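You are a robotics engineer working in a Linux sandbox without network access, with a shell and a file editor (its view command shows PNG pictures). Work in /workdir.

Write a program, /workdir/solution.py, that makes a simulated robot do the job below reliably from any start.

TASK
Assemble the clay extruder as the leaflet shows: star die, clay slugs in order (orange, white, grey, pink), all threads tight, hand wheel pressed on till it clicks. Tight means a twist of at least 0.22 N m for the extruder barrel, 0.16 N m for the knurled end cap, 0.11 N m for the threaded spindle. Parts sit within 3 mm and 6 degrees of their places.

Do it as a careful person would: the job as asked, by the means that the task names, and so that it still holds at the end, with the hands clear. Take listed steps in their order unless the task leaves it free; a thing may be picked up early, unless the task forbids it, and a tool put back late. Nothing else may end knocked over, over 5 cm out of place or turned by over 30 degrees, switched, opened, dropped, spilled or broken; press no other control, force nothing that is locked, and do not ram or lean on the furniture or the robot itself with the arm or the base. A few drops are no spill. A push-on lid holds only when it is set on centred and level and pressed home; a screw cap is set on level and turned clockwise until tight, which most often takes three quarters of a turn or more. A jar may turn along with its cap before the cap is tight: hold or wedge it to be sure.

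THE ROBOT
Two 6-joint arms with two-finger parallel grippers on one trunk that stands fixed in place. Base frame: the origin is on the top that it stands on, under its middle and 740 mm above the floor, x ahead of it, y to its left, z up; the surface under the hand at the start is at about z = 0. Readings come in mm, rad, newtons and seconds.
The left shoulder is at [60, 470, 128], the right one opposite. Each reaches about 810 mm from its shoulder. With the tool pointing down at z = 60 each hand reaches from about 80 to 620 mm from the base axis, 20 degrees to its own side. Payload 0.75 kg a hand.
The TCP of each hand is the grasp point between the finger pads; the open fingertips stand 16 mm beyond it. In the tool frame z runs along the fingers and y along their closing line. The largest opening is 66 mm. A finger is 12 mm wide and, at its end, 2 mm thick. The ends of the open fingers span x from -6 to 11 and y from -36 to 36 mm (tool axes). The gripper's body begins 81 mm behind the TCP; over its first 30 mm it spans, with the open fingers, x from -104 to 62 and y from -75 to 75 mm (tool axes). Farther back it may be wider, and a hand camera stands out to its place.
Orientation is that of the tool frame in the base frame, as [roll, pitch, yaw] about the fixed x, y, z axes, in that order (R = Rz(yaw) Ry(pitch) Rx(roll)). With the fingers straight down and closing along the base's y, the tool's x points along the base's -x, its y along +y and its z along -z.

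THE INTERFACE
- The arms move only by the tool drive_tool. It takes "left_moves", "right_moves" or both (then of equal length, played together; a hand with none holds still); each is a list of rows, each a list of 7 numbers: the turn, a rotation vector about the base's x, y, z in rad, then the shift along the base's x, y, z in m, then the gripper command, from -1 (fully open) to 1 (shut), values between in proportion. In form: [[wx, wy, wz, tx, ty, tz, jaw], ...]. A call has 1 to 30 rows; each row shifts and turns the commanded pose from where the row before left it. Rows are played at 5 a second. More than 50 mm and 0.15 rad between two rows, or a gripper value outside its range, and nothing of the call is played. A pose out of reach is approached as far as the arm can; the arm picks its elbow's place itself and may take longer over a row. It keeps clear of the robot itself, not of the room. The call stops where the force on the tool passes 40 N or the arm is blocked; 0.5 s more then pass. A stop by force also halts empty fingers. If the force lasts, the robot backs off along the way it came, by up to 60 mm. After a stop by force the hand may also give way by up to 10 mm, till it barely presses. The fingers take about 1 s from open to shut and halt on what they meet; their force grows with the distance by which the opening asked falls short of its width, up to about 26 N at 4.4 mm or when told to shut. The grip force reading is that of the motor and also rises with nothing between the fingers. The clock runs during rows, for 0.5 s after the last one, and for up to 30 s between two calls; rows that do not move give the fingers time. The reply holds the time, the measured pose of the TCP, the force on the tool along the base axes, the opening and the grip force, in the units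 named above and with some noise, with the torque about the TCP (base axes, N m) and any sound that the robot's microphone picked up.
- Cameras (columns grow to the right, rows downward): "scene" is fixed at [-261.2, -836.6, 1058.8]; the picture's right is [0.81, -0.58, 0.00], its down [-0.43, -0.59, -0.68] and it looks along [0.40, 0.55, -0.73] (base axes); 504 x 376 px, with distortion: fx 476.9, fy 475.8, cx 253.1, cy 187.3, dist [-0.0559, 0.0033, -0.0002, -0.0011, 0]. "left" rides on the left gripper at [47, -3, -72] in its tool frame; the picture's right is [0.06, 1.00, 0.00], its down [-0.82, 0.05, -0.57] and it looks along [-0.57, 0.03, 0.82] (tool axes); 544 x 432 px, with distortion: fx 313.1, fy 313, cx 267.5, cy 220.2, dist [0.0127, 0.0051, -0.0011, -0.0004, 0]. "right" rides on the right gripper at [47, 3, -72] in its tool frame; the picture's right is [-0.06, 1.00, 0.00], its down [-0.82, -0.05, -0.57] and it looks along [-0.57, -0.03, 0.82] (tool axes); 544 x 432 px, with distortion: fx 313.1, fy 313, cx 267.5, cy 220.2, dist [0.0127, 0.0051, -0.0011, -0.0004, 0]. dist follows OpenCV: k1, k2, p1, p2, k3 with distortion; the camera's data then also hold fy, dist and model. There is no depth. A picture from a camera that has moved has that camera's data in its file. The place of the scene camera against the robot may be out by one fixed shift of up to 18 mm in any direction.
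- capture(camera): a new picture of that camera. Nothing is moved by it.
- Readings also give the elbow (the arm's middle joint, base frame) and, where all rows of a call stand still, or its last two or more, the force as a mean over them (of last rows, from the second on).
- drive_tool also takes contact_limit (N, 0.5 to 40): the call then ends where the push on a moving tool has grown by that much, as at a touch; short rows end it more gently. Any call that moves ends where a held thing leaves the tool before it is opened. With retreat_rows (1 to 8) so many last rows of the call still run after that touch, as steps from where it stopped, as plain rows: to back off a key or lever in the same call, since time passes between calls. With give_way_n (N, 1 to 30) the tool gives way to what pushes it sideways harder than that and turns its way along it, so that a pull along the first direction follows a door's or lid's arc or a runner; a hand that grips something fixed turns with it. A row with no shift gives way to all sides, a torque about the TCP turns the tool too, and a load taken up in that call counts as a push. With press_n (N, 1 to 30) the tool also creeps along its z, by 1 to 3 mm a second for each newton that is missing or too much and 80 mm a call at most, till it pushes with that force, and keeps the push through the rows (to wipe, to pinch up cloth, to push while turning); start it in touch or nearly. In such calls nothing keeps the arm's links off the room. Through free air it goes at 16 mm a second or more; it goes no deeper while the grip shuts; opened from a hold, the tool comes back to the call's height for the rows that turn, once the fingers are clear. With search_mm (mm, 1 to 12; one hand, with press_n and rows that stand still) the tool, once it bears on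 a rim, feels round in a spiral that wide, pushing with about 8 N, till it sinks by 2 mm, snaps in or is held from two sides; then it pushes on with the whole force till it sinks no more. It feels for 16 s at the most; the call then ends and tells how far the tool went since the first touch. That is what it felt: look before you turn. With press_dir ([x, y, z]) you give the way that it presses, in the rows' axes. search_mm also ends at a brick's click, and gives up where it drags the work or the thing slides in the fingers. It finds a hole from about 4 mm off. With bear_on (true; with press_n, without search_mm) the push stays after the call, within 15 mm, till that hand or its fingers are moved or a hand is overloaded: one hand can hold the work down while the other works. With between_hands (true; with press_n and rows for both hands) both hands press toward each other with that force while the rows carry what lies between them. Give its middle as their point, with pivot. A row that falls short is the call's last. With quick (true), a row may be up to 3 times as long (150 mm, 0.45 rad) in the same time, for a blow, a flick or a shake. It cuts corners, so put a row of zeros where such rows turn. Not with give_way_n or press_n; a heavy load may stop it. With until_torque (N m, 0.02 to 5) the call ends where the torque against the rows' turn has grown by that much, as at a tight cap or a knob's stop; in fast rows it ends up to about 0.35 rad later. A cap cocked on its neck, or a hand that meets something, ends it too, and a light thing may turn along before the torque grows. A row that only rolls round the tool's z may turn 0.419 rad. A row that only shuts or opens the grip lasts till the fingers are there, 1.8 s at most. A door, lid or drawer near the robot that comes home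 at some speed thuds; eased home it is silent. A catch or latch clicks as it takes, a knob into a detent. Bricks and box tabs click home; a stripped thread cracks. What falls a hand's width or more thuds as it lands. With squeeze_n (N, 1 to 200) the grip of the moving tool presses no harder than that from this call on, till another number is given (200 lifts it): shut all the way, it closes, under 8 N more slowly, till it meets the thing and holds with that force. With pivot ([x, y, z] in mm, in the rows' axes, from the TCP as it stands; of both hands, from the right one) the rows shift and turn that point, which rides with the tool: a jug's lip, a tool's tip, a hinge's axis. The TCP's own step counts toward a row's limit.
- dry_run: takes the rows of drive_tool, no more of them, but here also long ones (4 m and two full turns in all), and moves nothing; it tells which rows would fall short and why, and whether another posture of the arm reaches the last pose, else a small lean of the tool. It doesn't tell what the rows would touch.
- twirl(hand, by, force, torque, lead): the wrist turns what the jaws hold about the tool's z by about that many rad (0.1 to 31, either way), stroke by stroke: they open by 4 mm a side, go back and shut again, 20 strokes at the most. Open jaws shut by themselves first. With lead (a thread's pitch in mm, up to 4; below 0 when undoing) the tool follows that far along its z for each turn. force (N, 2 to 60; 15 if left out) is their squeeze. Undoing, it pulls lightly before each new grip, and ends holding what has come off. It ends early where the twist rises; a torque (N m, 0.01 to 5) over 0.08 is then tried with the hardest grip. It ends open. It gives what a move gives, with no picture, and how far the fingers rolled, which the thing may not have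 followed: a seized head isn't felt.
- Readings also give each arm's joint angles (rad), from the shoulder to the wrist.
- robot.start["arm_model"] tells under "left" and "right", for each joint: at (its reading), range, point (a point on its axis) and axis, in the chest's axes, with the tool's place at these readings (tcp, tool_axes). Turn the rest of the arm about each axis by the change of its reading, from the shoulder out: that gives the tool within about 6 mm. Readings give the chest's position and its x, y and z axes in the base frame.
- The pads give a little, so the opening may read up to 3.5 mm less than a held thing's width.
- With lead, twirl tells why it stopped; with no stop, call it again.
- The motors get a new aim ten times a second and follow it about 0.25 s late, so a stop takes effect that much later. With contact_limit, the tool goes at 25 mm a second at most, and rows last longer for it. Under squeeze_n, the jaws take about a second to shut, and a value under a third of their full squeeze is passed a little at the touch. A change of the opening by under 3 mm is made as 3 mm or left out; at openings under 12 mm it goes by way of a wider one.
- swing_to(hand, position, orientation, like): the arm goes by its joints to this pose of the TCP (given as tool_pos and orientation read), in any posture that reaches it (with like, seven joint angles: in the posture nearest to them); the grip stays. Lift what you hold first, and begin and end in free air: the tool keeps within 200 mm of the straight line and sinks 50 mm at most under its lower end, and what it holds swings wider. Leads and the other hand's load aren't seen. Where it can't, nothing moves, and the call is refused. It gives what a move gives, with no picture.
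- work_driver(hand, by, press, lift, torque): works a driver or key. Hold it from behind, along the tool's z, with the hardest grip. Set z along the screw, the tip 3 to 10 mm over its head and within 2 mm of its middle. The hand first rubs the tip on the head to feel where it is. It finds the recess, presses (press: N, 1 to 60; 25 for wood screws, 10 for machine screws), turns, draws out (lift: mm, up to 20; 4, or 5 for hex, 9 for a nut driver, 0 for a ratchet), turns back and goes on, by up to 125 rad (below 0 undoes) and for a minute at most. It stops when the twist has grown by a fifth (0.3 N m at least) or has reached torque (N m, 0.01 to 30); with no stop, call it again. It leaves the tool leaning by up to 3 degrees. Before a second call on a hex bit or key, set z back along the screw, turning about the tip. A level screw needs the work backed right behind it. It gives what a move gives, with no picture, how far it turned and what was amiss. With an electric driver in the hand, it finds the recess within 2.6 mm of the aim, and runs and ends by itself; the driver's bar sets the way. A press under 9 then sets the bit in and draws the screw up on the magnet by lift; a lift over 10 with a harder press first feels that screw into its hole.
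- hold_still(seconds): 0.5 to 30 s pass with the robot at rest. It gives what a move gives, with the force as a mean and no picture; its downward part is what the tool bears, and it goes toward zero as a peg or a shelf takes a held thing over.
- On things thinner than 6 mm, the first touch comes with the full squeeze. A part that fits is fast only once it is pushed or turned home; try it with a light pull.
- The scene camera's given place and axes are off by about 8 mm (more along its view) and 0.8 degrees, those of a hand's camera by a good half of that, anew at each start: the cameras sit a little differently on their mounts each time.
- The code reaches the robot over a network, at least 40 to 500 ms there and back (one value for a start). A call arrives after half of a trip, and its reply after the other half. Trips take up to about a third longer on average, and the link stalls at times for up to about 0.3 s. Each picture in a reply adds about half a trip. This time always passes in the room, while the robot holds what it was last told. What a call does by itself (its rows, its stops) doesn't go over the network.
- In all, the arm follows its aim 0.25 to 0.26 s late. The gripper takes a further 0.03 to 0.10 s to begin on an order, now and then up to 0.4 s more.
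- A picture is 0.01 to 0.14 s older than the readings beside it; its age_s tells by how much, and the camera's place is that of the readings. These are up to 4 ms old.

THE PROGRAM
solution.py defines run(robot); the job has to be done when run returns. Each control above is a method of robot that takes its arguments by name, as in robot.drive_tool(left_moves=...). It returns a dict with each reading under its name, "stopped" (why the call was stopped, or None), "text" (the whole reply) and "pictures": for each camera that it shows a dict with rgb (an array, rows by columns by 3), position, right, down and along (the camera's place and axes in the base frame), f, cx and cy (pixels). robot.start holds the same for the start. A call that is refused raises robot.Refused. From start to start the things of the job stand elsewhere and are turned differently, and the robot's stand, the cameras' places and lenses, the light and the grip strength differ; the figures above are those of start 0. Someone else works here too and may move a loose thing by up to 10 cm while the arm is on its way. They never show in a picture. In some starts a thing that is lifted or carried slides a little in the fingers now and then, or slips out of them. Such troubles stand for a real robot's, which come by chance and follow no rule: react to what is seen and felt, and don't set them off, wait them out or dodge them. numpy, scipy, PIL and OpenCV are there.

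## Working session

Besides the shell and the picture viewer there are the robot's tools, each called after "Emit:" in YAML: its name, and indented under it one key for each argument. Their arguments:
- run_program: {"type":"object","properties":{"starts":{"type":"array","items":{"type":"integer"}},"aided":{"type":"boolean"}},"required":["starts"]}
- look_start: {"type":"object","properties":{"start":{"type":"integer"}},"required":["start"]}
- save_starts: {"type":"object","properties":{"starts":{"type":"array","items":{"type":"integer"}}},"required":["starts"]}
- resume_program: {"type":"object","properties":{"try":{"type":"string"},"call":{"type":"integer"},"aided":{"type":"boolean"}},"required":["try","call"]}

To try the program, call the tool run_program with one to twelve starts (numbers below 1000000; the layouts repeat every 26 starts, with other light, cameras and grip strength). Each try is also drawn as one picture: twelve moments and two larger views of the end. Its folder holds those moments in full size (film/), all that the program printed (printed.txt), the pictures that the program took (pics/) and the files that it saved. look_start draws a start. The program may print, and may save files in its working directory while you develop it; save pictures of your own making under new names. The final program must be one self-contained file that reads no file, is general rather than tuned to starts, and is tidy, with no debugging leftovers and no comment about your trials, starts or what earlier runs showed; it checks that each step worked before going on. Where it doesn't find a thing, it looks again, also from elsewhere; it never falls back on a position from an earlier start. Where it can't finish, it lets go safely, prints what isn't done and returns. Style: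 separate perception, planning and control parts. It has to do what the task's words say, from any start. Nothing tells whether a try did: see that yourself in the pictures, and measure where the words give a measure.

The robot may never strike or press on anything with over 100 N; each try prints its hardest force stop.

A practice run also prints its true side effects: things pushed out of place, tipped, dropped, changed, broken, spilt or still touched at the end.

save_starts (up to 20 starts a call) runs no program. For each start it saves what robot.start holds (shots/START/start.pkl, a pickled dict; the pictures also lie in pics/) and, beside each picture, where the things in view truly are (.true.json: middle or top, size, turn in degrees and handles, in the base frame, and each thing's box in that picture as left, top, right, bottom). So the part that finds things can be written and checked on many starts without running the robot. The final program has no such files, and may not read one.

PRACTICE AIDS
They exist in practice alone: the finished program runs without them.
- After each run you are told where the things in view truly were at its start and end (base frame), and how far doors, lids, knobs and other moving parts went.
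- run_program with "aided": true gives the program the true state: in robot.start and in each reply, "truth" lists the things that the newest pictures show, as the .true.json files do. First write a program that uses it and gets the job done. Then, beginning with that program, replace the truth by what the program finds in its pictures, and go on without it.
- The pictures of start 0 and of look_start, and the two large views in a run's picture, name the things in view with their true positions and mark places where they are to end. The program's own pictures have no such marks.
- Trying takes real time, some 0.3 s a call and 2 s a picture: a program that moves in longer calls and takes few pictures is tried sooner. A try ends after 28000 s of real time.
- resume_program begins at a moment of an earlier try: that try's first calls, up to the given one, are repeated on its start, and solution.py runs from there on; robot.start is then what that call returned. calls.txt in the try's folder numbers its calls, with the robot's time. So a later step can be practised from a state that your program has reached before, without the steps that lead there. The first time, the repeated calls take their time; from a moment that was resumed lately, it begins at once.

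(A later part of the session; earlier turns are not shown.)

```bash
cd /workdir/dev && cat src/90_assembly.py
```

```text
# ======================================================================================
# Control: the steps of the leaflet
# ======================================================================================

STROKE = 2.5  # the wrist rolls from minus this to this for each stroke on a thread
TRIES = 8


class Assembly(Handling):
    grey_below = -0.1  # a pale slug that is darker than this in the hand is the grey one

    def place_stand(self):
        """Slides the stand to where the fitting arm gets upright over it, after clearing its way."""
        scene = self.scene
        for _ in range(16):
            start = scene.poses["stand"][:3, 3]
            if can_build(scene, self.fitter.kin, start):
                scene.reserved = np.array([[*start[:2], 95]])
                return
            goal, in_way = plan_slide(scene, self.fitter.kin)
            L('slide', start, goal, in_way)  #DEV
            scene.reserved = np.c_[np.linspace(start, goal, 8)[:, :2], np.full(8, 95)]
            if in_way:
                self.relay(in_way[0])
            else:
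                self.push_stand(goal)
        raise Trouble("the stand could not be brought within reach")

    def push_stand(self, goal):
        scene = self.scene
        kin, tool, way = plan_push(scene, self.kins, goal)
        arm = self.arm_of(kin)
        arm.set_jaw(0)
        self.travel(arm, shifted(tool, HOVER * UP))
        seen = self.close_look(arm, "stand", scene.poses["stand"])
        if seen is None:
            return
        tool = shifted(tool, (seen - scene.poses["stand"])[:3, 3])
        scene.move("stand", seen)
        arm.glide(shifted(tool, 22 * UP))
        arm.settle(shifted(tool, 12 * UP), within=2.0)
        arm.glide(tool)
        end, start, way = shifted(tool, way + POCKET_PLAY * unit(way)), arm.tool[:3, 3], unit(way)
        for _ in range(int(np.linalg.norm(end[:3, 3] - start) / 20) + 2):
            left = (end - arm.tool)[:3, 3] @ way
            if left < 10:
                break
            step = shifted(end, -max(0.0, left - 30) * way + (arm.tool - end)[2, 3] * UP)
            arm.glide(step, pace=8.0, press_n=4, press_dir=[0, 0, -1])
            L('  push', left, rd(arm), np.degrees(arm.tool[:2, 2]))  #DEV
        gone = (arm.tool[:3, 3] - start) @ way
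        arm.still(10, press_n=1, press_dir=way.tolist())
        L('  eased', rd(arm), np.degrees(arm.tool[:2, 2]))  #DEV
        scene.move("stand", shifted(seen, max(0.0, gone - POCKET_PLAY) * way))
        over = shifted(pose(arm.tool[:3, 3], tool[:3, :3]), 50 * UP)
        for _ in range(2):
            arm.glide(over)
            L('  out', rd(arm), np.degrees(arm.tool[:2, 2]))  #DEV
        self.look_near("stand")
        self.just_found = None

    def offer(self, name, height):
        """Fetches a part and holds it at some height over the top of its base."""
        arm, base = self.fitter, PARTS[name].base
        spins = yaw_of(self.scene.poses["stand"]) + (30 + 60 * np.arange(6)) * DEG if name == "holder" else SPINS
        for _ in range(4):
            self.fetch(name)
            place = self.aim(arm, base, [rot_z(spin) for spin in spins])
            if name == "white slug":
                self.make_sure_of_white()
            if arm.load == name and held_squarely(name, arm.held):
                return self.lower(arm, place, height)
            L('SLID', name)  #DEV
            self.set_down(arm)
        raise Trouble(f"the {name} keeps sliding in the fingers")

    def make_sure_of_white(self):
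        """Swaps the names of the pale slugs if the one that was taken for white proves grey in the open light."""
        arm, scene = self.fitter, self.scene
        shade = shade_in_hand(arm.carried, arm.look())
        L('  shade %.2f' % shade)  #DEV
        if shade < self.grey_below and "grey slug" in scene.poses:
            self.grey_below = shade - 0.03
            scene.poses["white slug"], arm.load = scene.remove("grey slug"), "grey slug"

    def come_down(self, point, opening, turn=0.0):
        """Brings the fingertips down to a point of the extruder's axis."""
        arm = self.fitter
        tool = pose(point, pointing_down(arm.kin.bearing(point)[0] + turn)) @ pose([-PAD_X * (not opening), 0, -FINGERTIP])
        arm.set_jaw(opening)
        self.travel(arm, shifted(tool, 45 * UP))
        arm.glide(shifted(tool, 12 * UP))
        arm.settle(tool, within=0.8)

    def height_over_seat(self, name):
        return self.fitter.carried[2, 3] - self.scene.seat(name)[2, 3]

    def gauge(self, name):
        """Measures in a picture how far a part of the extruder stands above its seat."""
        scene, view = self.scene, self.fitter.look()
        T, support = fit_mounted(scene, name, view, (1.5, 1.5, 2.5, 0, 0, 0))
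        L('  gauge', name, (T - scene.seat(name))[:3, 3], 'was %.1f' % scene.assembled[name], '%.2f' % support, tr(self, name))  #DEV
        show(view, [(SHAPES[name], T)], 'gauge_' + name)  #DEV
        if support > 0.2:
            scene.mount(name, T[2, 3] - scene.seat(name)[2, 3])
        return scene.assembled[name]

    def seat_holder(self):
        """Lowers the holder's hexagon into the stand, turning it on the rim until it drops."""
        arm = self.fitter
        self.offer("holder", 2)
        arm.press(4)
        for _ in range(32):
            L('  holder', self.height_over_seat('holder'), rd(arm))  #DEV
            if self.height_over_seat("holder") < 13:
                break
            arm.turn(0.039, 0.02, rest=2, press_n=4)
        else:
            raise Trouble("the holder does not go into the stand")
        self.release(arm, 40)
        self.scene.mount("holder")
        arm.still(2)
        if self.gauge("holder") > 2.5:
            raise Trouble("the holder has stuck above its seat")
        self.scene.mount("holder")

    def peek(self, name):
        """Looks down a part's tube and tells whether the part lies at its seat."""
        arm, scene = self.fitter, self.scene
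        self.travel(arm, plan_peek(scene, arm.kin, scene.top(PARTS[name].base), self.spheres(arm)))
        view = arm.look()
        L('  peek', name, tr(self, name))  #DEV
        show(view, [(SHAPES[name], scene.seat(name))], 'peek_' + name)  #DEV
        above = height_in_tube(scene, name, view)
        return above is not None and -11 < above < 8

    def nudge(self, name, turn):
        """Closes the fingers over a tube's mouth, which rights a part that has caught there; tells whether one has."""
        arm = self.fitter
        self.come_down(self.scene.top(PARTS[name].base) + 2.5 * UP, opening_for(name), turn)
        arm.grip(0, squeeze_n=4)
        caught = arm.opening > 10
        L('NUDGE', name, arm.opening, tr(self, name))  #DEV
        arm.grip(opening_for(name))
        arm.glide(backed_off(arm.tool, 25))
        return caught

    def put_in_mouth(self, name):
        """Holds a part in the mouth of its tube. The die is eased past the chamfer, on which it would tip."""
        arm, is_die = self.fitter, name == "star die"
        self.offer(name, 1 if is_die else -2.5)
        if is_die:
            arm.press(2)
            L('  die in by', (self.scene.top("holder") - arm.carried[:3, 3])[2], rd(arm))  #DEV
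            if arm.carried[2, 3] > self.scene.top("holder")[2] - 1.5:
                raise Trouble("the star die does not go into the holder")

    def drop_in(self, name):
        """Lets the die, a slug or the piston slide down into its tube; one that was lost may be in there already."""
        scene, offered = self.scene, name in self.scene.poses
        if offered:
            self.put_in_mouth(name)
            self.release(self.fitter, 25)
            scene.remove(name)
        for turn in (90, 0, -90, 45, -45):
            if self.peek(name):
                return scene.mount(name)
            if not self.nudge(name, turn * DEG):
                break
        else:
            raise Trouble(f"the {name} sticks in the mouth of the {PARTS[name].base}")
        if offered:
            self.look_for([name], self.survey())
        if name in scene.poses or not offered:
            raise Trouble(f"the {name} is not in the {PARTS[name].base}")
        print(f"The {name} went into the {PARTS[name].base}, but is not seen to lie flat at its seat.")
        scene.mount(name)

    def start_thread(self, name):
        """Sets a threaded part on the start of its thread."""
        arm, thread = self.fitter, THREADS[name]
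        self.offer(name, 2)
        arm.press(4)
        L('  rests', self.height_over_seat(name), rd(arm))  #DEV
        if self.height_over_seat(name) > thread.travel + 2.2:
            raise Trouble(f"the {name} does not reach its thread")
        above = min(thread.travel, max(0.0, self.height_over_seat(name) + 1.5))
        if name == "spindle":  # it would tip before its thread has caught
            above -= (STROKE - arm.joints[5]) * thread.pitch / (2 * np.pi)
            arm.turn(STROKE - arm.joints[5], 0.14)
        self.release(arm, 0)
        self.scene.mount(name, above)

    def take_thread(self, name):
        """Winds the open hand back and closes it on the extruder's axis; tells how far the part has yet to go."""
        arm, scene = self.fitter, self.scene
        arm.grip(opening_for(name))
        arm.roll(-STROKE)
        above = self.gauge(name)
        axes = turn_onto(arm.tool[:3, 2], -UP) @ arm.tool[:3, :3]
        arm.settle(pose(shifted(scene.poses[name], (FINGERTIP + PARTS[name].tips) * UP)[:3, 3], axes), within=0.8)
        arm.grip(0, squeeze_n=15)
        if arm.opening < PARTS[name].width - 5:
            scene.remove(name)
            raise Trouble(f"the {name} is not on the {PARTS[name].base}")
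        return above

    def tighten(self, name, friction):
        """Twists a seated part with the hardest grip until it is firm or the fingers slip; tells the twist that it took."""
        arm, twists, most = self.fitter, [], 0.0
        arm.grip(0, squeeze_n=200)
        while len(twists) < 24 and most < THREADS[name].firm:
            arm.roll(arm.joints[5] + 0.035, rest=2)
            twists.append(arm.twist - friction)
            most = max(most, np.median([0, 0, *twists][-3:]))
        L('  twists', np.array(twists), 'friction %.2f most %.2f' % (friction, most), tr(self, name))  #DEV
        return most

    def run_down(self, name):
        """Turns a part down its thread, stroke by stroke, until it is tight; False if it only spins at its seat."""
        arm, scene, thread = self.fitter, self.scene, THREADS[name]
        frictions, stiff, idle = [], False, 0
        for _ in range(14):
            above = self.take_thread(name)
            if stiff and above > 2.5:
                raise Trouble(f"the {name} jams {above:.0f} mm above its seat")
            if stiff and self.tighten(name, np.median(frictions or 0.07)) > 1.05 * thread.tight:
                return True
            start = arm.joints[5]
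            stiff = arm.roll(STROKE, 0.3, until_torque=0.09)
            L('  stroke', arm.joints[5] - start, stiff, rd(arm))  #DEV
            scene.mount(name, max(0.0, above - (arm.joints[5] - start) * thread.pitch / (2 * np.pi)))
            frictions += [] if stiff else [arm.twist]
            idle += above < 2 and not stiff
            if idle == 3:
                return False
        raise Trouble(f"the {name} does not get tight")

    def turn_over(self, name):
        """Takes off a part whose thread does not catch. Only one of the barrel's like ends does: it is the other."""
        arm, T = self.fitter, self.scene.poses[name]
        if PARTS[name].either_way_up:
            T = upended(name, T)
            self.scene.ends_known.add(name)
        L('TURN OVER', name, tr(self, name))  #DEV
        arm.grip(0, squeeze_n=PARTS[name].squeeze)
        self.lift(arm, name, inverse(arm.tool) @ T)
        self.set_down(arm)

    def screw_in(self, name):
        """Screws a part tight. One that was lost may have fallen into its place."""
        arm, scene = self.fitter, self.scene
        if name not in scene.poses:
            scene.mount(name, THREADS[name].travel / 2)
        for _ in range(3):
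            if name in scene.assembled:
                self.come_down(scene.poses[name][:3, 3] + (PARTS[name].tips + 3) * UP, opening_for(name))
            else:
                self.start_thread(name)
            if self.run_down(name):
                scene.mount(name)
                arm.grip(opening_for(name))
                return arm.glide(backed_off(arm.tool, 45))
            self.turn_over(name)
        raise Trouble(f"the thread of the {name} does not catch")

    def press_level(self, force):
        """Presses straight down and takes out the lean that the load gives the hand."""
        arm = self.fitter
        level = pose(arm.tool[:3, 3], turn_onto(arm.tool[:3, 2], -UP) @ arm.tool[:3, :3])
        arm.play(np.linspace(0, arm.posture(level) - arm.joints, 3)[1:], 5, press_n=force, press_dir=[0, 0, -1])
        L('  press', force, arm.tool[2, 3] - FINGERTIP - self.scene.top('wheel')[2], rd(arm), arm.reply.get('heard'))  #DEV

    def snap_on_wheel(self):
        """Sets the wheel on the spindle and presses on its hub until it clicks. One that was lost may sit there."""
        arm, scene = self.fitter, self.scene
        if "wheel" in scene.poses and "wheel" not in scene.assembled:
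            self.offer("wheel", 2)
            arm.press(3)
            if self.height_over_seat("wheel") > 6:
                raise Trouble("the wheel does not go over the spindle's end")
            self.release(arm, 45)
        scene.mount("wheel")
        self.come_down(scene.top("wheel") + 4 * UP, 0)
        arm.press(3, most=9)
        L('  on hub', arm.tool[2, 3] - FINGERTIP - scene.top('wheel')[2], rd(arm), tr(self, 'wheel'))  #DEV
        if arm.tool[2, 3] - FINGERTIP < scene.top("wheel")[2] - 4:
            scene.remove("wheel")
            raise Trouble("the wheel is not on the spindle")
        for force in range(9, 31, 3):
            self.press_level(force)
            clicked = any(word in str(arm.reply.get("heard")) for word in ("snap", "click"))
            if clicked:
                break
        for easing in (*range(force - 5, 2, -5), 1):
            self.press_level(easing)
        arm.glide(shifted(arm.tool, 45 * UP))
        if not clicked:
            raise Trouble("the wheel did not click")

    def steps(self):
        """What is to be done, in order: the words for it and the means."""
        yield "find the parts", self.get_bearings
        yield "bring the stand within reach", self.place_stand
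        yield "seat the die holder", self.seat_holder
        for name in list(PARTS)[1:-1]:
            if name in THREADS:
                yield f"screw the {name} tight", partial(self.screw_in, name)
            else:
                yield f"put the {name} in", partial(self.drop_in, name)
        yield "press the hand wheel on", self.snap_on_wheel

    def recover(self):
        """Frees the hands and looks where the loose things are now."""
        self.let_go()
        if "board" in self.scene.poses:
            views = self.survey()
            keep_views(self, views, 'recover')  #DEV
            self.look_for(self.scene.loose(), views)

    def attempt(self, words, step, failures):
        """Does a step, and tries it again after trouble; tells whether it was done."""
        for number in range(TRIES):
            try:
                if number:
                    self.recover()
                step()
                return True
            except failures as trouble:
                print(f"Trouble with '{words}': {trouble}")
                L('TROUBLE', words, trouble, traceback.format_exc() if not isinstance(trouble, Trouble) else '')  #DEV
        return False


def run(robot):
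    robot = Spy(robot)  #DEV
    job, failures = Assembly(robot), (Trouble, robot.Refused)
    job = dev_job(job)  #DEV
    steps = list(job.steps())
    steps = steps[job.done:]  #DEV
    while steps and job.attempt(*steps[0], failures):
        dev_done(job, steps[0][0])  #DEV
        del steps[0]
    for attitudes in (("standing", "lying", "as held"), ("lying", "as held")):
        try:
            job.let_go(attitudes)
            break
        except failures as trouble:
            print(f"Trouble with taking the hands clear: {trouble}")
    dev_end(job)  #DEV
    print("Not done: " + "; ".join(words for words, _ in steps) if steps else "The extruder is assembled.")
```

```bash
cd /workdir/dev && cat src/80_job.py src/70_arm.py
```

```text
# ======================================================================================
# Control: finding, taking and setting down
# ======================================================================================

# Where each hand looks at the table from: azimuth, radius, height, turn and lean.
SURVEY = [(0, 300, 250, 30, -15), (20, 300, 250, -30, -15), (20, 360, 250, 60, -30), (40, 420, 250, 60, -15),
          (40, 470, 250, 60, 0), (70, 300, 250, 30, -15), (70, 240, 250, 0, -15), (60, 360, 250, -60, -30)]


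class Handling:
    """Both arms at work among the things on the table."""

    def __init__(self, robot):
        self.robot = robot  #DEV
        self.arms = {side: Arm(robot, side) for side in SIDES}
        self.fitter = self.arms["right"]
        self.scene = Scene()
        self.surveys = 0
        self.just_found = None  # a thing that was looked for from close by and not touched since

    @property
    def kins(self):
        return [arm.kin for arm in self.arms.values()]

    def arm_of(self, kin):
        return next(arm for arm in self.arms.values() if arm.kin is kin)

    @staticmethod
    def spheres(arm):
        hand = hand_spheres(max(arm.opening, (1 - arm.jaw) * FULL_OPENING / 2))
        return np.vstack([hand, load_spheres(arm.load, arm.held)]) if arm.load else hand

    def route(self, arm, T, rest):
        for _ in range(3):
            arm.follow(plan_route(self.scene, arm.kin, arm.joints, arm.posture(T), self.spheres(arm)), rest=rest)
            if np.linalg.norm((arm.tool - T)[:3, 3]) < 25:
                return
            L('  SHORT', P(T), rd(arm))  #DEV
        raise Trouble(f"the {arm.side} hand does not get to where it is sent")

    def park(self, arm):
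        T = arm.kin.around_shoulder(-5 * DEG, 260, 270)
        if np.linalg.norm(arm.tool[:3, 3] - T[:3, 3]) > 40:
            self.route(arm, T, 0)

    def travel(self, arm, T, rest=2):
        """Takes a hand through free air to a pose, with the other one out of the way."""
        for other in self.arms.values():
            if other is not arm:
                self.park(other)
        self.route(arm, T, rest)

    def views_from(self, arm, poses):
        arm.set_jaw(FULL_OPENING)
        views = []
        for T in poses:
            if arm.kin.reaches(T) and min(self.scene.room(arm.kin, arm.posture(T), self.spheres(arm))) > 15:
                self.travel(arm, T)
                views.append(arm.look())
        return views

    def survey(self):
        """Pictures of the whole table, from other places each time."""
        swing = (0, 10, -10)[self.surveys % 3]
        self.surveys += 1
        return [view for arm in self.arms.values() for view in self.views_from(arm, [
            arm.kin.around_shoulder((azimuth + swing) * DEG, radius, height, (turn - 2 * swing) * DEG, lean * DEG)
            for azimuth, radius, height, turn, lean in SURVEY])]

    def get_bearings(self):
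        """Calibrates the arms and finds all the things."""
        scene = self.scene = Scene()
        for arm in self.arms.values():
            arm.kin.forget_calibration()
        views = self.survey()
        keep_views(self, views, 'survey')  #DEV
        scene.poses["board"] = find_board(calibrate(views), views)
        leaflet = find_leaflet(views)
        if leaflet is not None:
            scene.poses["leaflet"] = leaflet
        self.look_for(scene.loose(), views)
        self.fitter = min(self.arms.values(), key=lambda arm: arm.kin.bearing(scene.middle("block"))[1])

    def look_for(self, names, views):
        """Finds things in some views; for those that are missing it looks over the table again."""
        scene = self.scene
        for surveys_left in (2, 1, 0):
            find_things(scene, views, names)
            report(self, names)  #DEV
            if len(views) > 5:
                scene.clutter = find_clutter(scene, views)
            names = [name for name in names if name not in scene.poses and name != "square die"]
            if not names or not surveys_left:
                break
            if len(views) > 5:
                scene.ruled_out = []
            views = self.survey()
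            keep_views(self, views, 'again')  #DEV
        if set(names) - set(PARTS):
            raise Trouble(f"the {' and the '.join(names)} cannot be seen")

    def look_near(self, name):
        """Looks for a thing about the place where it was last seen."""
        point = self.scene.middle(name)
        arm = min(self.arms.values(), key=lambda a: a.kin.bearing(point)[1])
        views = self.views_from(arm, list(outlooks(self.scene, arm.kin, point)))
        keep_views(self, views, 'near')  #DEV
        self.look_for([name], views)
        self.just_found = name

    def close_look(self, arm, name, T):
        """A thing's pose as the hand sees it from just before it; None if it was elsewhere and had to be found anew."""
        view = arm.look()
        seen, quality = refine(self.scene, name, T, [view], 4, known=True)
        L('hover', name, arm.side, P(arm.tool), 'seen', P(seen), 'moved', (seen - T)[:3, 3], 'q %.2f' % quality, tr(self, name))  #DEV
        show(view, [(SHAPES[name], seen)], 'hover_' + name)  #DEV
        trusted, self.just_found = self.just_found == name, None
        if quality > 0.3:
            return seen
        if trusted and quality > 0.12:
            return T
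        if trusted:
            self.scene.ruled_out.append((name, self.scene.middle(name)))
        self.look_near(name)
        return None

    def pick(self, name, grasp):
        """Takes a part and lifts it clear; False if it does not lie as the grasp was planned."""
        arm, scene, part = self.arm_of(grasp.kin), self.scene, PARTS[name]
        arm.set_jaw(grasp.opening)
        self.travel(arm, backed_off(grasp.tool, HOVER))
        planned = grasp.tool @ grasp.held
        T = self.close_look(arm, name, planned)
        if T is None:
            return False
        scene.poses[name] = T = pose(T[:3, 3], turn_onto(planned[:3, 2], T[:3, 2]) @ planned[:3, :3])
        tool = T @ inverse(grasp.held)
        if np.linalg.norm((tool - grasp.tool)[:3, 3]) > 7 or angle_between(tool[:3, 2], grasp.tool[:3, 2]) > 8 * DEG:
            return False
        arm.glide(backed_off(tool, 12))
        arm.settle(tool, within=1.0)
        held = inverse(arm.tool) @ T
        arm.grip(0, squeeze_n=part.squeeze)
        L('  gripped', arm.opening, arm.reply[arm.side + '_grasp_force'], 'held', P(held), tr(self, name))  #DEV
        if abs(arm.opening + 0.8 - width_in_pads(name, held)) > 3:
            if arm.opening < 5:
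                scene.ruled_out.append((name, scene.middle(name)))
            raise Trouble(f"the fingers closed to {arm.opening:.0f} mm, which is not the width of the {name}")
        view = self.lift(arm, name, held)
        if name == "holder":
            arm.held = inverse(view.tool) @ turn_to_corners(view.tool @ arm.held, [view])
            L('  hex yaw %.1f' % (np.degrees(yaw_of(arm.carried)) % 60), tr(self, name))  #DEV
        return True

    def lift(self, arm, name, held):
        """Lifts a gripped part clear, and returns a view of it in the fingers."""
        rise = 75 if stands_in_block(self.scene, name) else 45
        arm.load, arm.held = name, held
        self.scene.remove(name)
        arm.glide(shifted(arm.tool, rise * UP), rest=1)
        return self.check_hold(arm)

    @staticmethod
    def check_hold(arm):
        """Measures how the part sits in the fingers, and returns the view."""
        view = arm.look()
        arm.held, support = fit_held(arm.load, arm.held, view)
        L('  in hand', P(arm.held), arm.held[:3, 2], '%.2f' % support, 'opening', arm.opening, 'at', P(arm.carried), tr(arm, arm.load))  #DEV
        show(view, [(SHAPES[arm.load], view.tool @ arm.held)], 'held_' + arm.load)  #DEV
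        return view

    def release(self, arm, back=35):
        name, arm.load = arm.load, None
        self.scene.poses[name] = arm.tool @ arm.held
        arm.grip(opening_for(name))
        if back:
            arm.glide(backed_off(arm.tool, back))

    def aim(self, arm, base, turns):
        """Looks at a base from beside it: the pose, in one of some turns, that stands the held part on it."""
        scene, name = self.scene, arm.load
        place = plan_release(scene, arm.kin, name, arm.held, [pose(scene.top(base), R) for R in turns], [base])
        if place is None:
            raise Trouble(f"the hand cannot bring the {name} to the {base}")
        self.travel(arm, plan_side_look(scene, arm.kin, place @ inverse(arm.held), self.spheres(arm)))
        view = self.check_hold(arm)
        load = [(SHAPES[name], view.tool @ arm.held)]
        T, support = fit_mounted(scene, base, view, (3, 3, 1, 0, 0, 2 * (base not in PARTS)), load)
        L('  aim', base, P(T), 'moved', (T - scene.poses[base])[:3, 3], '%.2f' % support, tr(self, base))  #DEV
        show(view, load + [(SHAPES[base], T)], 'aim_' + name)  #DEV
        if support < 0.2:
            raise Trouble(f"the {base} is not where it was")
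        scene.move(base, T)
        return pose(apply(T, height_of(base) * UP), place[:3, :3])

    def lower(self, arm, place, height):
        """Brings the held part to some height over a place, with a last look at its hold on the way."""
        arm.glide(shifted(place, 12 * UP) @ inverse(arm.held), rest=1)
        self.check_hold(arm)
        arm.settle(shifted(place, height * UP) @ inverse(arm.held), way=UP)
        L('  lowered', rd(arm))  #DEV

    def set_down(self, arm, attitudes=("standing", "lying", "as held")):
        """Puts the held part where the fitting arm can go on with it, in the first attitude that can be done."""
        scene, name = self.scene, arm.load
        for attitude in attitudes:
            place = plan_place(scene, arm.kin, name, arm.held, self.fitter.kin, attitude)
            if place is not None:
                break
        else:
            raise Trouble(f"there is no free place to set the {name} down")
        L('set down', name, attitude, P(place), P(place @ inverse(arm.held)))  #DEV
        if name == "spindle" and attitude == "standing":
            self.lower(arm, self.aim(arm, "block", [place[:3, :3]]), 3)
            arm.press(3)
            L('  pressed', P(arm.carried), rd(arm))  #DEV
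            if arm.carried[2, 3] > place[2, 3] + 8:
                raise Trouble("the spindle does not go into the block")
            place = pose([*scene.poses["block"][:2, 3], place[2, 3]], place[:3, :3])
        else:
            self.travel(arm, shifted(place, 30 * UP) @ inverse(arm.held))
            self.check_hold(arm)
            arm.glide(shifted(place, 10 * UP) @ inverse(arm.held))
            arm.settle(shifted(place, 0.7 * UP) @ inverse(arm.held), within=2.0, way=UP)
            place = shifted(place, (arm.carried - place)[:3, 3] * [1, 1, 0])
        self.release(arm)
        scene.poses[name] = place

    def relay(self, name):
        """Moves a part to a better place."""
        grasp = plan_relay(self.scene, self.kins, self.fitter.kin, name)
        L('relay', name, 'tool', P(grasp.tool), 'held', P(grasp.held), grasp.opening)  #DEV
        if self.pick(name, grasp):
            self.set_down(self.arm_of(grasp.kin))

    def fetch(self, name):
        """Gets a part into the fitting hand, held squarely from above."""
        for _ in range(8):
            if name not in self.scene.poses:
                raise Trouble(f"the {name} cannot be seen")
            grasp = ready_grasp(self.scene, self.fitter.kin, name)
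            if grasp is None:
                self.relay(name)
            elif self.pick(name, grasp):
                if held_squarely(name, self.fitter.held):
                    return
                self.set_down(self.fitter)
        raise Trouble(f"the {name} could not be taken squarely")

    def let_go(self, attitudes=("standing", "lying", "as held")):
        """Sets down what is held and takes the hands clear."""
        for arm in sorted(self.arms.values(), key=lambda arm: arm.tool[2, 3]):
            if not arm.load:
                arm.grip(max(arm.opening + 16, 30) if arm.opening > 5 else 0)
            if min(self.scene.room(arm.kin, arm.joints, self.spheres(arm))) < 15:
                arm.glide(shifted(arm.tool, 55 * UP), rest=1)
            if arm.load:
                self.check_hold(arm)
                self.set_down(arm, attitudes)
            self.park(arm)


# ======================================================================================
# Control: one arm
# ======================================================================================

# How far a joint's aim must lead it, at least, before friction lets it go.
DEAD_BAND = np.array([0.21, 0.40, 0.26, 0.075, 0.075, 0.2]) * DEG
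# How far the joints hang below their aims under the arm's weight.
SAG = np.array([0, 0.75, 0.4, 0, 0, 0]) * DEG


class Arm:
    """Moves one arm in calibrated coordinates and makes up for its joints' friction."""

    def __init__(self, robot, side):
        self.robot, self.side = robot, side
        self.kin = Kinematics(side, robot.start)
        self.jaw = -1.0
        self.load, self.held = None, None  # the name of what it holds, and its pose in the tool frame
        self.lead = np.zeros(6)  # where each joint's aim lies within its dead band
        self.take(robot.start)

    def take(self, reply):
        self.reply = reply
        R = Rotation.from_euler("xyz", reply[self.side + "_orientation"]).as_matrix()
        read = np.delete(reply[self.side + "_joint angles"], 2)
        from_pose = self.kin.joints(pose(reply[self.side + "_tool_pos"], R))
        agree = from_pose is not None and np.abs(from_pose - read).max() < 0.02
        self.read_joints = from_pose if agree else read

    @property
    def joints(self):
        return self.read_joints + self.kin.offsets

    @property
    def tool(self):
        return self.kin.tool(self.joints)

    @property
    def carried(self):
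        """The pose of the held part."""
        return self.tool @ self.held

    @property
    def opening(self):
        return self.reply[self.side + "_gripper_width"]

    @property
    def twist(self):
        """The torque that holds against a clockwise turn."""
        return self.reply[self.side + "_moment"][2]

    def send(self, rows, **options):
        """Plays rows; tells whether a stop that was asked for ended them."""
        rows = [[*map(float, row), float(self.jaw)] for row in rows]
        self.take(self.robot.drive_tool(**{self.side + "_moves": rows}, **options))
        if self.load and (self.opening < width_in_pads(self.load, self.held) / 2 or "left the tool" in str(self.reply["stopped"])):
            name, self.load = self.load, None
            raise Trouble(f"the {name} slipped out of the {self.side} hand")
        if self.reply["stopped"] and not {"until_torque", "contact_limit"} & set(options):
            raise Trouble(self.reply["stopped"])
        return bool(self.reply["stopped"])

    def still(self, count=1, **options):
        return self.send(np.zeros((count, 6)), **options)

    def set_jaw(self, opening):
        self.jaw = 1 - 2 * min(opening, FULL_OPENING) / FULL_OPENING

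    def grip(self, opening, **options):
        self.set_jaw(opening)
        self.still(2, **options)

    def play(self, moves, rest=0, **options):
        """Plays a row for each joint move (all counted from here), then rest rows that stand still."""
        moves = np.vstack([np.zeros(6), moves])
        poses = [self.kin.tool(q) for q in self.read_joints + self.lead - SAG + moves]
        rows = []
        for a, b, step in zip(poses, poses[1:], np.diff(moves, axis=0)):
            turn, shift = vec_rot(b[:3, :3] @ a[:3, :3].T), (b[:3, 3] - a[:3, 3]) / 1000
            parts = 1 + int(max(np.linalg.norm(turn) / (0.149 if step[:5].any() else 0.41), np.linalg.norm(shift) / 0.049))
            rows += [np.r_[turn, shift] / parts] * parts
            self.lead = np.clip(self.lead + step, -DEAD_BAND, DEAD_BAND)
        rows += [np.zeros(6)] * rest
        return any(self.send(rows[i:i + 30], **options) for i in range(0, len(rows), 30))

    def follow(self, path, pace=45.0, rest=0, **options):
        """Runs along a list of postures, starting and ending gently; pace is mm a row."""
        corners = np.array([self.joints, *path])
        dense = [corners[0]]
        for a, b in zip(corners, corners[1:]):
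            dense.extend(np.linspace(a, b, 2 + int(np.abs(b - a).max() / 0.03))[1:])
        poses = np.array([self.kin.tool(q) for q in dense])
        shifts = np.linalg.norm(np.diff(poses[:, :3, 3], axis=0), axis=1)
        turns = np.linalg.norm(vec_rot(poses[1:, :3, :3] @ poses[:-1, :3, :3].transpose(0, 2, 1)), axis=1)
        effort = np.r_[0, np.cumsum(np.maximum(shifts / pace, turns / 0.135) + 1e-9)]
        steps = np.arange(int(effort[-1]) + 3)
        speeds = np.minimum(1, 0.45 * (1 + np.minimum(steps, steps[::-1])))
        marks = np.cumsum(speeds) / speeds.sum() * effort[-1]
        moves = np.array([np.interp(marks, effort, q) for q in np.transpose(dense)]).T - corners[0]
        lead, leads = self.lead, []
        for step in np.diff(moves, axis=0, prepend=0):
            lead = np.clip(lead + step * 6, -DEAD_BAND, DEAD_BAND)
            leads.append(lead - self.lead)
        return self.play(moves + leads, rest, **options)

    def posture(self, T):
        q = self.kin.joints(T)
        if q is None or self.kin.to_limits(q) < 0:
            raise Trouble(f"the {self.side} arm cannot reach {np.round(T[:3, 3])}")
        return q

    def glide(self, T, pace=20.0, **options):
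        """Moves in a straight line."""
        return self.follow([self.posture(step) for step in between(self.tool, T, 15.0)], pace, **options)

    def settle(self, T, within=0.5, way=None):
        """Brings the TCP, or the foot of what is held, to its place in T, from behind or from a given way.

        Joints that slide slowly stop where they should, so each try is a short stroke of them all.
        """
        goal, point = self.posture(T), self.held[:3, 3] if self.load else np.zeros(3)
        stroke = self.posture(backed_off(T, 8) if way is None else shifted(T, 8 * way)) - goal
        way = np.where(stroke < 0, -1, 1)
        stroke = way * np.maximum(np.abs(stroke), 3 * DEAD_BAND + 0.5 * DEG)
        misses = []
        for slack in within + 0.15 * np.arange(8):
            end = goal - self.joints - way * DEAD_BAND - self.lead
            self.play([(end + stroke) / 2, *np.linspace(end + stroke, end, 10)], rest=1)
            miss = apply(T, point) - apply(self.tool, point)
            L('    settle', self.side, len(misses), miss, np.degrees(goal - self.joints), -way)  #DEV
            if np.hypot(*miss[:2]) < slack and abs(miss[2]) < 0.6 + slack:
                break
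            misses.append(np.linalg.norm(miss))
            if len(misses) > 2 and min(misses[-2:]) > 4:
                raise Trouble(f"something holds the {self.side} hand {misses[-1]:.0f} mm off its place")

    def roll(self, to, step=0.4, rest=1, **options):
        """Rolls the wrist alone to an angle. The other joints slip to their aims meanwhile."""
        by = to - self.joints[5]
        stopped = self.play(np.linspace(0, [0, 0, 0, 0, 0, by], 2 + int(abs(by) / step))[1:], rest, **options)
        if abs(by) > 2:
            self.lead[:5] = 0
        return stopped

    def turn(self, by, step, rest=1, **options):
        """Turns what is held clockwise about the upright through its foot."""
        angles = np.linspace(0, -by, 2 + int(abs(by) / step))[1:]
        return self.play([self.posture(spun(self.tool, a, self.carried[:3, 3])) - self.joints for a in angles], rest, **options)

    def press(self, force, most=45.0):
        """Lets what is held sink under a light push until it rests, or has gone so far."""
        start = height = self.tool[2, 3]
        for _ in range(8):
            self.still(8, press_n=force, press_dir=[0, 0, -1])
            height, before = self.tool[2, 3], height
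            if before - height < 1 or start - height > most:
                break

    def look(self):
        picture = self.robot.capture(camera=self.side)["pictures"][self.side]
        return View(picture, self.kin, self.read_joints, self.opening)
```

```bash
cd /workdir/dev && cat src/60_plan.py
```

```text
# ======================================================================================
# Planning: room to move
# ======================================================================================

HOVER = 55.0  # the hand looks at a thing from so far back along its approach
MOST_LEAN = 58 * DEG
WIDE_BOARD = box((-169, 169), (-444, 444), (0, 9))  # the board with a margin for the fingers
POST = [cylinder(53, 0, 72), cylinder(36, 72, 132), Solid(np.vstack([ring(25, 120), ring(25, 580) - [170, 0, 0]]))]
ARM_FOOT = [Solid(np.vstack([ring(110, 0, 8), ring(110, 15, 8)]) @ rot_z(np.pi / 8)), cylinder(70, 15, 75), cylinder(60, 75, 170)]


@lru_cache
def hand_spheres(opening):
    """Spheres (x, y, z, radius) that cover the fingers, gripper and camera, in the tool frame."""
    spheres = []
    for back in (0, 7, 15, 25, 37, 50, 65, 80):
        for x, y in itertools.product((-1.5 - 0.37 * back, PAD_X, 9 + 0.19 * back), (0.1 * back, 2 + 0.46 * back)):
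            spheres += [(x, side * (opening / 2 + y), FINGERTIP - back, 0) for side in (1, -1)]
    spheres += itertools.product(np.linspace(-97, 55, 9), np.linspace(-68, 68, 8), (-88, -108), [11])
    spheres += [(50, -12, -80, 24), (50, 12, -80, 24), (0, 0, -140, 55), (0, 0, -190, 45)]
    return np.array(spheres, float)


def load_spheres(name, held):
    """Points about a held part, in the tool frame."""
    part = PARTS[name]
    points = np.vstack([ring(part.width / 2, z, 8) for z in np.linspace(0, part.height, 2 + int(part.height / 25))])
    return np.c_[apply(held, points), np.zeros(len(points))]


class Scene:
    """Where the things are believed to be, and what else stands on the table."""

    def __init__(self):
        self.poses = {}
        self.clutter = np.zeros((0, 3))  # points on things that are no part of the job
        self.assembled = {}  # the parts that are on the stand, and how far above their seats
        self.reserved = np.zeros((0, 3))  # x, y and radius of discs where nothing is to be set down
        self.ruled_out = []  # names and places where the fingers found nothing
        self.ends_known = set()  # parts with like ends, of which it has turned out which is the foot
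        self.quality = {}  #DEV

    def middle(self, name):
        return apply(self.poses[name], [0, 0, height_of(name) / 2])

    def top(self, name):
        return apply(self.poses[name], [0, 0, height_of(name)])

    def seat(self, name):
        return shifted(self.poses["stand"], PARTS[name].seat * UP)

    def mount(self, name, above=0.0):
        """Notes that a part is on the stand, so far above its seat."""
        self.assembled[name] = above
        self.poses[name] = shifted(self.seat(name), above * UP)

    def remove(self, name):
        """Notes that a part has left its place, and tells where that was."""
        self.assembled.pop(name, None)
        return self.poses.pop(name)

    def move(self, name, T):
        """Notes a thing's new pose; the whole extruder goes with any of its parts."""
        if name in self.assembled:
            name, T = "stand", shifted(self.poses["stand"], (T - self.poses[name])[:3, 3] * [1, 1, 0])
        self.poses[name] = T
        for part, above in self.assembled.items():
            self.mount(part, above)

    def loose(self):
        return [name for name in TINTS if name not in self.assembled]

    def inside(self, under, point):
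        """How far a point lies inside the outline of the board, the block or the stand's plate."""
        return float((SHAPES[under][0].high[:2] - np.abs(apply(inverse(self.poses[under]), point)[..., :2])).min())

    def way_off(self, under, point):
        """The level direction that leads over the nearest edge of the board or the stand's plate."""
        local = apply(inverse(self.poses[under]), point)[:2]
        axis = (SHAPES[under][0].high[:2] - np.abs(local)).argmin()
        return self.poses[under][:3, axis] * np.sign(local[axis])

    def level(self, point, name=None):
        """The height at which a thing rests over a point."""
        for under in ("stand", "block", "board") if name in PARTS else ("board",):
            if under in self.poses and self.inside(under, point) > 0:
                return self.poses[under][2, 3] + SHAPES[under][0].high[2]
        return 0.0

    def bodies(self, ignore=()):
        things = [(SHAPES[name], T) for name, T in self.poses.items() if name not in (*ignore, "board")]
        return things + [(POST, pose())] + [(ARM_FOOT, pose([60, y, 0])) for y in (-470, 470)]

    def gaps(self, spheres, ignore=()):
        """The least distance of some spheres from the things, and from the table or board."""
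        centres, radii = spheres[:, :3], spheres[:, 3]
        to_things = 50.0
        for shape, T in self.bodies(ignore):
            local = (centres - T[:3, 3]) @ T[:3, :3]
            for solid in shape:
                near = np.maximum(solid.low - local, local - solid.high).max(1) - radii < to_things
                if near.any():
                    to_things = min(to_things, (solid.distance(local[near]) - radii[near]).min())
        low = centres[:, 2] - radii < 100
        if len(self.clutter) and low.any():
            to_things = min(to_things, (cdist(centres[low], self.clutter).min(1) - radii[low]).min())
        heights = centres[:, 2]
        if "board" in self.poses:
            heights = np.minimum(heights, WIDE_BOARD.distance(apply(inverse(self.poses["board"]), centres)))
        return to_things, (heights - radii).min()

    def room(self, kin, q, spheres, ignore=()):
        """Gaps of an arm in some posture, with spheres that ride on its tool."""
        elbow, wrist, tool = kin.chain(q)
        forearm = np.c_[np.linspace(wrist, elbow, 8), np.full(8, 38.0)]
        return self.gaps(np.vstack([np.c_[apply(tool, spheres[:, :3]), spheres[:, 3]], forearm]), ignore)


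def backed_off(T, distance):
    return shifted(T, -distance * T[:3, 2])


def raised(q, angle):
    """A posture with the arm swung up about the shoulder and the hand kept as it points."""
    return q + angle * np.array([0, -1, 0, 0, np.cos(q[3]), 0])


def plan_route(scene, kin, start, goal, spheres):
    """Postures that lead from start to goal through free air, with more room the farther from both."""
    def margin(q):
        return min(scene.room(kin, q, spheres))

    def free(path, wanted):
        for a, b in zip([start, *path], path):
            for q in np.linspace(a, b, 2 + int(np.abs(b - a) @ [500, 500, 400, 150, 200, 60] / 22))[1:]:
                here = kin.tool(q)[:3, 3]
                needed = min(wanted, *(gap - 1 + wanted * np.linalg.norm(here - end) / 120 for end, gap in ends))
                if kin.ease(q) < min(0.0, kin.ease(start), kin.ease(goal)) - 0.04 or margin(q) < needed:
                    return False
        return True

    def hub(q, radius, height):
        return kin.joints(kin.around_shoulder(q[0], radius, height))

    ends = [(kin.tool(q)[:3, 3], margin(q)) for q in (start, goal)]
    if ends[1][1] < 0:
        raise Trouble("there is no room for the hand where it has to go")
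    lifts = sorted(itertools.product((0, 0.1, 0.22, 0.36), repeat=2), key=sum)
    paths = [[raised(start, a), raised(goal, b), goal] for a, b in lifts]
    for (radius, height), (a, b) in itertools.product(((260, 280), (200, 330), (300, 370)), lifts[::3]):
        paths.append([raised(start, a), hub(start, radius, height), hub(goal, radius, height), raised(goal, b), goal])
    for wanted, path in itertools.product((22, 8), paths):
        if free(path, wanted):
            return path
    raise Trouble("no free way was found for the hand")


def outlooks(scene, kin, point, distance=290.0):
    """Up to three tool poses from which a hand's camera sees a point and what lies about it."""
    sight = kin.mount[:3, 3] + distance * unit(np.array([-0.4, 0, 1]))
    spheres = hand_spheres(FULL_OPENING)
    for turn in (0, 50, -50):
        for lean in (-15, 0, 15, 30):
            R = pointing_down(kin.bearing(point)[0] + turn * DEG, lean * DEG)
            T = pose(point - R @ sight, R)
            if kin.reaches(T) and min(scene.room(kin, kin.joints(T), spheres)) > 15:
                yield T
                break


# ======================================================================================
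# Planning: grasps and places
# ======================================================================================

SPINS = np.arange(0, 360, 15) * DEG


@dataclass
class Grasp:
    kin: Kinematics
    tool: np.ndarray  # in the base frame
    held: np.ndarray  # the part in the tool frame
    opening: float


def opening_for(name):
    return min(PARTS[name].width + 16, FULL_OPENING)


def hold_from_above(name, x=PAD_X / 2):
    return pose([x, 0, FINGERTIP + PARTS[name].tips], rot_y(np.pi))


def held_squarely(name, held):
    miss = np.abs(held - hold_from_above(name))[:3, 3]
    return angle_between(held[:3, 2], -UP) < 6 * DEG and miss[0] < 4.5 and miss[2] < 3


def width_in_pads(name, held):
    return SHAFT if name == "spindle" and apply(inverse(held), 8 * UP)[2] < 72 else PARTS[name].width


@cache
def holds(name):
    """Ways to hold a part: its pose in the tool frame and how poor the hold is."""
    ways = [(hold_from_above(name), 0.0)]
    for slant in np.array([12, 22, 32, 45, 55, 65, 78, 90, 125, 135, 145]) * DEG:
        for way, (rank, height), depth in itertools.product((1, -1), enumerate(PARTS[name].side_holds), (5, 10, 13)):
            held = pose([PAD_X, 0, depth], rot_y(np.pi + way * slant)) @ pose([0, 0, -height])
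            hand = apply(inverse(held), hand_spheres(width_in_pads(name, held))[:, :3])
            if name != "spindle" or height > 72 or SHAPES[name][1].distance(hand).min() > 5:
                ways.append((held, 0.3 * rank + 0.1 * (depth - 5)))
    return ways


def lean_of(tool):
    return angle_between(tool[:3, 2], -UP)


def strain(kin, q):
    """How awkward a posture is."""
    return 0.25 * abs(q[5]) + 0.4 * abs(q[3]) + 3 * max(0.0, 0.25 - kin.ease(q))


def least_gap(scene, kin, tool, spheres, ignore, back):
    """The least gap while the hand comes in along a line, or None where that cannot be done."""
    least = 50.0
    for share in (0, 0.35, 1):
        q = kin.joints(shifted(tool, share * back))
        if kin.ease(q) <= 0:
            return None
        to_things, to_table = scene.room(kin, q, spheres, ignore)
        if to_things < 3 or to_table < 1.5:
            return None
        least = min(least, to_things)
    return least


def find_grasps(scene, kins, name, ways):
    """Yields the grasps with which these arms can take a part in some of its holds, the best first."""
    part, queue = PARTS[name], []
    ends = [scene.poses[name]]
    if part.either_way_up and name not in scene.ends_known and not on_end(ends[0]):
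        ends.append(upended(name, ends[0]))
    spun_ends = [T @ pose(R=rot_z(spin * DEG)) for T in ends for spin in range(0, 360, 12)]
    for held, poor in ways:
        for tool in np.array(spun_ends) @ inverse(held):
            for kin in kins if lean_of(tool) < MOST_LEAN else ():
                q = kin.joints(tool)
                for spare in (24, 12) if kin.ease(q) > 0 else ():
                    opening = min(width_in_pads(name, held) + spare, FULL_OPENING)
                    cost = poor + lean_of(tool) + 3 * abs(tool[2, 1]) + strain(kin, q) + 0.05 * (24 - spare)
                    heapq.heappush(queue, (cost, len(queue), False, Grasp(kin, tool, held, opening)))
    while queue:
        cost, number, checked, grasp = heapq.heappop(queue)
        if checked:
            yield grasp
            continue
        gap = least_gap(scene, grasp.kin, grasp.tool, hand_spheres(grasp.opening), [name], -HOVER * grasp.tool[:3, 2])
        if gap is not None:
            heapq.heappush(queue, (cost + 0.15 * max(0.0, 12 - gap), number, True, grasp))


def stands_in_block(scene, name):
    return "block" in scene.poses and np.linalg.norm(scene.poses[name][:3, 3] - scene.poses["block"][:3, 3]) < 15


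def ready_grasp(scene, kin, name):
    """A grasp with which an arm can take a part straight to the extruder; None if there is none."""
    if tilt_of(scene.poses[name]) > 6 * DEG:
        return None
    return next(find_grasps(scene, [kin], name, [(hold_from_above(name), 0.0)]), None)


def plan_release(scene, kin, name, held, places, ignore=(), rise=30.0):
    """Of some places for a held part, the one that the hand gets to best; None if there is none."""
    spheres = hand_spheres(opening_for(name))
    options = [(place, place @ inverse(held), kin.joints(place @ inverse(held))) for place in places]
    for place, tool, _ in sorted((o for o in options if kin.ease(o[2]) > 0), key=lambda o: strain(kin, o[2])):
        if all(least_gap(scene, kin, tool, spheres, [name, *ignore], back) for back in (rise * UP, -35 * tool[:3, 2])):
            return place
    return None


def at_rest(name, held, attitude):
    """A held part "standing", "lying" or "as held" on the ground at the origin, with the hand as upright as can be."""
    R = pointing_down(0) @ held[:3, :3]
    lying = unit(R[:, 2] * [1, 1, 0]) + 0.11 * UP * (name == "spindle")
    axis = {"standing": UP, "lying": lying, "as held": R[:, 2]}[attitude]
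    T = pose(R=turn_onto(R[:, 2], axis) @ R) @ pose([0, 0, -height_of(name) / 2])
    lowest = min(apply(T, solid.corners)[:, 2].min() for solid in SHAPES[name])
    return shifted(T, -min(lowest, T[2, 3]) * UP)


def free_spots(scene, name, radius, kins):
    """Level places on the board or table with room for a part, the handiest for these arms first."""
    spots = []
    for x, y in itertools.product(np.arange(110, 480, 20.0), np.arange(-440, 450, 20.0)):
        point = np.array([x, y, scene.level([x, y, 0])])
        far = [kin.bearing(point)[1] for kin in kins]
        if max(far) < 600 and abs(scene.inside("board", point)) > radius + 14:
            gap = min([scene.gaps(np.array([[x, y, point[2] + 8, radius]]), [name])[0],
                       *(np.linalg.norm(scene.reserved[:, :2] - point[:2], axis=1) - scene.reserved[:, 2] - radius)])
            if gap > 16:
                cost = sum(max(0.0, r - 470) + max(0.0, 300 - r) + 0.05 * r for r in far)
                spots.append((cost + 2 * max(0.0, 45 - gap) + max(0.0, 190 - x) + max(0.0, abs(y) - 330), len(spots), point))
    return [point for *_, point in sorted(spots)]


def plan_place(scene, kin, name, held, fitter, attitude):
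    """Where an arm can set a held part down so that the fitting arm can go on with it; None if nowhere."""
    part, rest = PARTS[name], at_rest(name, held, attitude)
    tool, spheres = rest @ inverse(held), hand_spheres(opening_for(name))
    drop = max(0.0, 1.6 - (apply(tool, spheres[:, :3])[:, 2] - spheres[:, 3]).min())
    if lean_of(tool) > MOST_LEAN or (drop > 2.5 and attitude != "as held"):
        return None
    if attitude == "standing" and name == "spindle":
        foot, in_view = apply(scene.poses["block"], BLOCK_FLOOR * UP), held[0, 3] < 15
        return plan_release(scene, kin, name, held, [pose(foot, rot_z(s)) @ rest for s in SPINS if in_view], rise=70.0)
    radius = part.width / 2 if attitude == "standing" else max(part.width, part.height) / 2
    for point in free_spots(scene, name, radius, (kin, fitter))[:25]:
        places = [pose(point + drop * UP, rot_z(spin)) @ rest for spin in SPINS]
        if attitude == "lying":  # a part that lies with its foot away from the shoulder is the easiest to stand up
            places = [T for T in places if angle_between(T[:3, 2], (fitter.shoulder - point) * [1, 1, 0]) < 50 * DEG]
        place = plan_release(scene, kin, name, held, places)
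        stood = [pose(point, rot_z(spin)) for spin in SPINS]
        if place is not None and (attitude != "standing" or
                                  plan_release(scene, fitter, name, hold_from_above(name), stood, rise=HOVER) is not None):
            return place
    return None


def plan_relay(scene, kins, fitter, name):
    """A grasp by which a part can be stood up for the fitting arm, or else be laid down for it."""
    for attitude in ("standing", "lying"):
        ways = [way for way in holds(name) if lean_of(at_rest(name, way[0], attitude) @ inverse(way[0])) < MOST_LEAN]
        tried = set()
        for grasp in find_grasps(scene, kins, name, ways):
            key = grasp.kin.mirror, grasp.held.tobytes()
            if key not in tried:
                tried.add(key)
                if plan_place(scene, grasp.kin, name, grasp.held, fitter, attitude) is not None:
                    return grasp
    raise Trouble(f"no hand can take the {name} where it lies")


def plan_side_look(scene, kin, tool, spheres):
    """A tool pose above and beside this one, from where the camera sees past what is held."""
    for rise, aside in ((25, 45), (25, -45), (45, 45), (45, -45)):
        T = shifted(tool, rise * UP + tool[:3, :3] @ [-5, aside, 0])
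        if kin.ease(kin.joints(T)) > -0.05 and min(scene.room(kin, kin.joints(T), spheres)) > 10:
            return T
    raise Trouble("there is no room to look at where the part goes")


def plan_peek(scene, kin, point, spheres):
    """A tool pose whose camera looks straight down into an opening."""
    for height, turn in itertools.product((95, 120), (0, 60, -60, 110, -110)):
        R = pointing_down(kin.bearing(point)[0] + turn * DEG, -20 * DEG)
        T = pose(point + height * UP - R @ kin.mount[:3, 3], R)
        if kin.reaches(T) and min(scene.room(kin, kin.joints(T), spheres)) > 8:
            return T
    raise Trouble("there is no room to look into the extruder")


# ======================================================================================
# Planning: the stand's place
# ======================================================================================

BUILD_REACH = 450.0  # up to here from its shoulder, an arm gets upright over the whole extruder
BLOCK_ROOM = 135.0  # the hand needs so much between extruder and block
POCKET_PLAY = 12.0  # shut fingers go so far in the stand's pocket before they push


def can_build(scene, kin, point, margin=0.0):
    return (280 + margin < kin.bearing(point)[1] < BUILD_REACH - margin and point[0] > 200
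            and np.linalg.norm(point[:2] - scene.poses["block"][:2, 3]) > BLOCK_ROOM + margin)


def plan_slide(scene, kin):
    """Where to slide the stand so that an arm can build on it, and the parts that are in the way."""
    stand = scene.poses["stand"]
    plate = apply(stand, SHAPES["stand"][0].corners[::2])
    outlines = {name: apply(T, np.vstack([solid.edges[::3, :3] for solid in SHAPES[name]]))
                for name, T in scene.poses.items() if name not in ("stand", "board", *scene.assembled)}
    outlines["clutter"] = np.vstack([scene.clutter, ring(55, 0)])
    options = []
    for x, y in itertools.product(np.arange(200, 480, 10.0), np.arange(-440, 450, 10.0)):
        goal = np.array([x, y, stand[2, 3]])
        there = plate + goal - stand[:3, 3]
        if can_build(scene, kin, goal, 15) and scene.inside("board", there) > -5:
            sides = ConvexHull(np.vstack([plate, there])[:, :2]).equations
            gaps = {name: (points[:, :2] @ sides[:, :2].T + sides[:, 2]).max(1).min() for name, points in outlines.items()}
            in_way = [name for name in PARTS if gaps.get(name, np.inf) < 15]
            fixed = min(gap for name, gap in gaps.items() if name not in PARTS)
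            cost = (len(in_way) + np.linalg.norm(goal - stand[:3, 3]) / 200 + max(0.0, kin.bearing(goal)[1] - 400) / 50
                    + max(0.0, 30 - fixed) / 10 + max(0.0, 10 - scene.inside("board", there)) / 10)
            if fixed > 10:
                options.append((cost, len(options), goal, sorted(in_way, key=gaps.get, reverse=True)))
    if not options:
        raise Trouble("there is no place within reach that the stand can be slid to")
    return min(options)[2:]


def plan_push(scene, kins, goal):
    """An arm, its pose with shut fingers in the stand's pocket, and how far it can push towards a goal."""
    start = scene.top("stand")
    way = (goal - start) * [1, 1, 0]
    spheres, best = hand_spheres(0), (0.0, None, None)
    for lean, turn, kin in itertools.product((0, 10, 20), (180, 0, 150, -150, 30, -30, 60, -60), kins):
        first = backed_off(pose(start - 13 * UP, pointing_down(math.atan2(way[1], way[0]) + turn * DEG, lean * DEG)), FINGERTIP)
        share = 0.0
        if least_gap(scene, kin, first, spheres, ["stand"], HOVER * UP):
            while share < 1 and least_gap(scene, kin, shifted(first, (share + 0.125) * way + 25 * unit(way)),
                                          spheres, ["stand"], HOVER * UP):
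                share += 0.125
        if share > best[0]:
            best = share, kin, first
    share, kin, first = best
    if kin is None:
        raise Trouble("no hand gets to the stand")
    return kin, first, share * way
```

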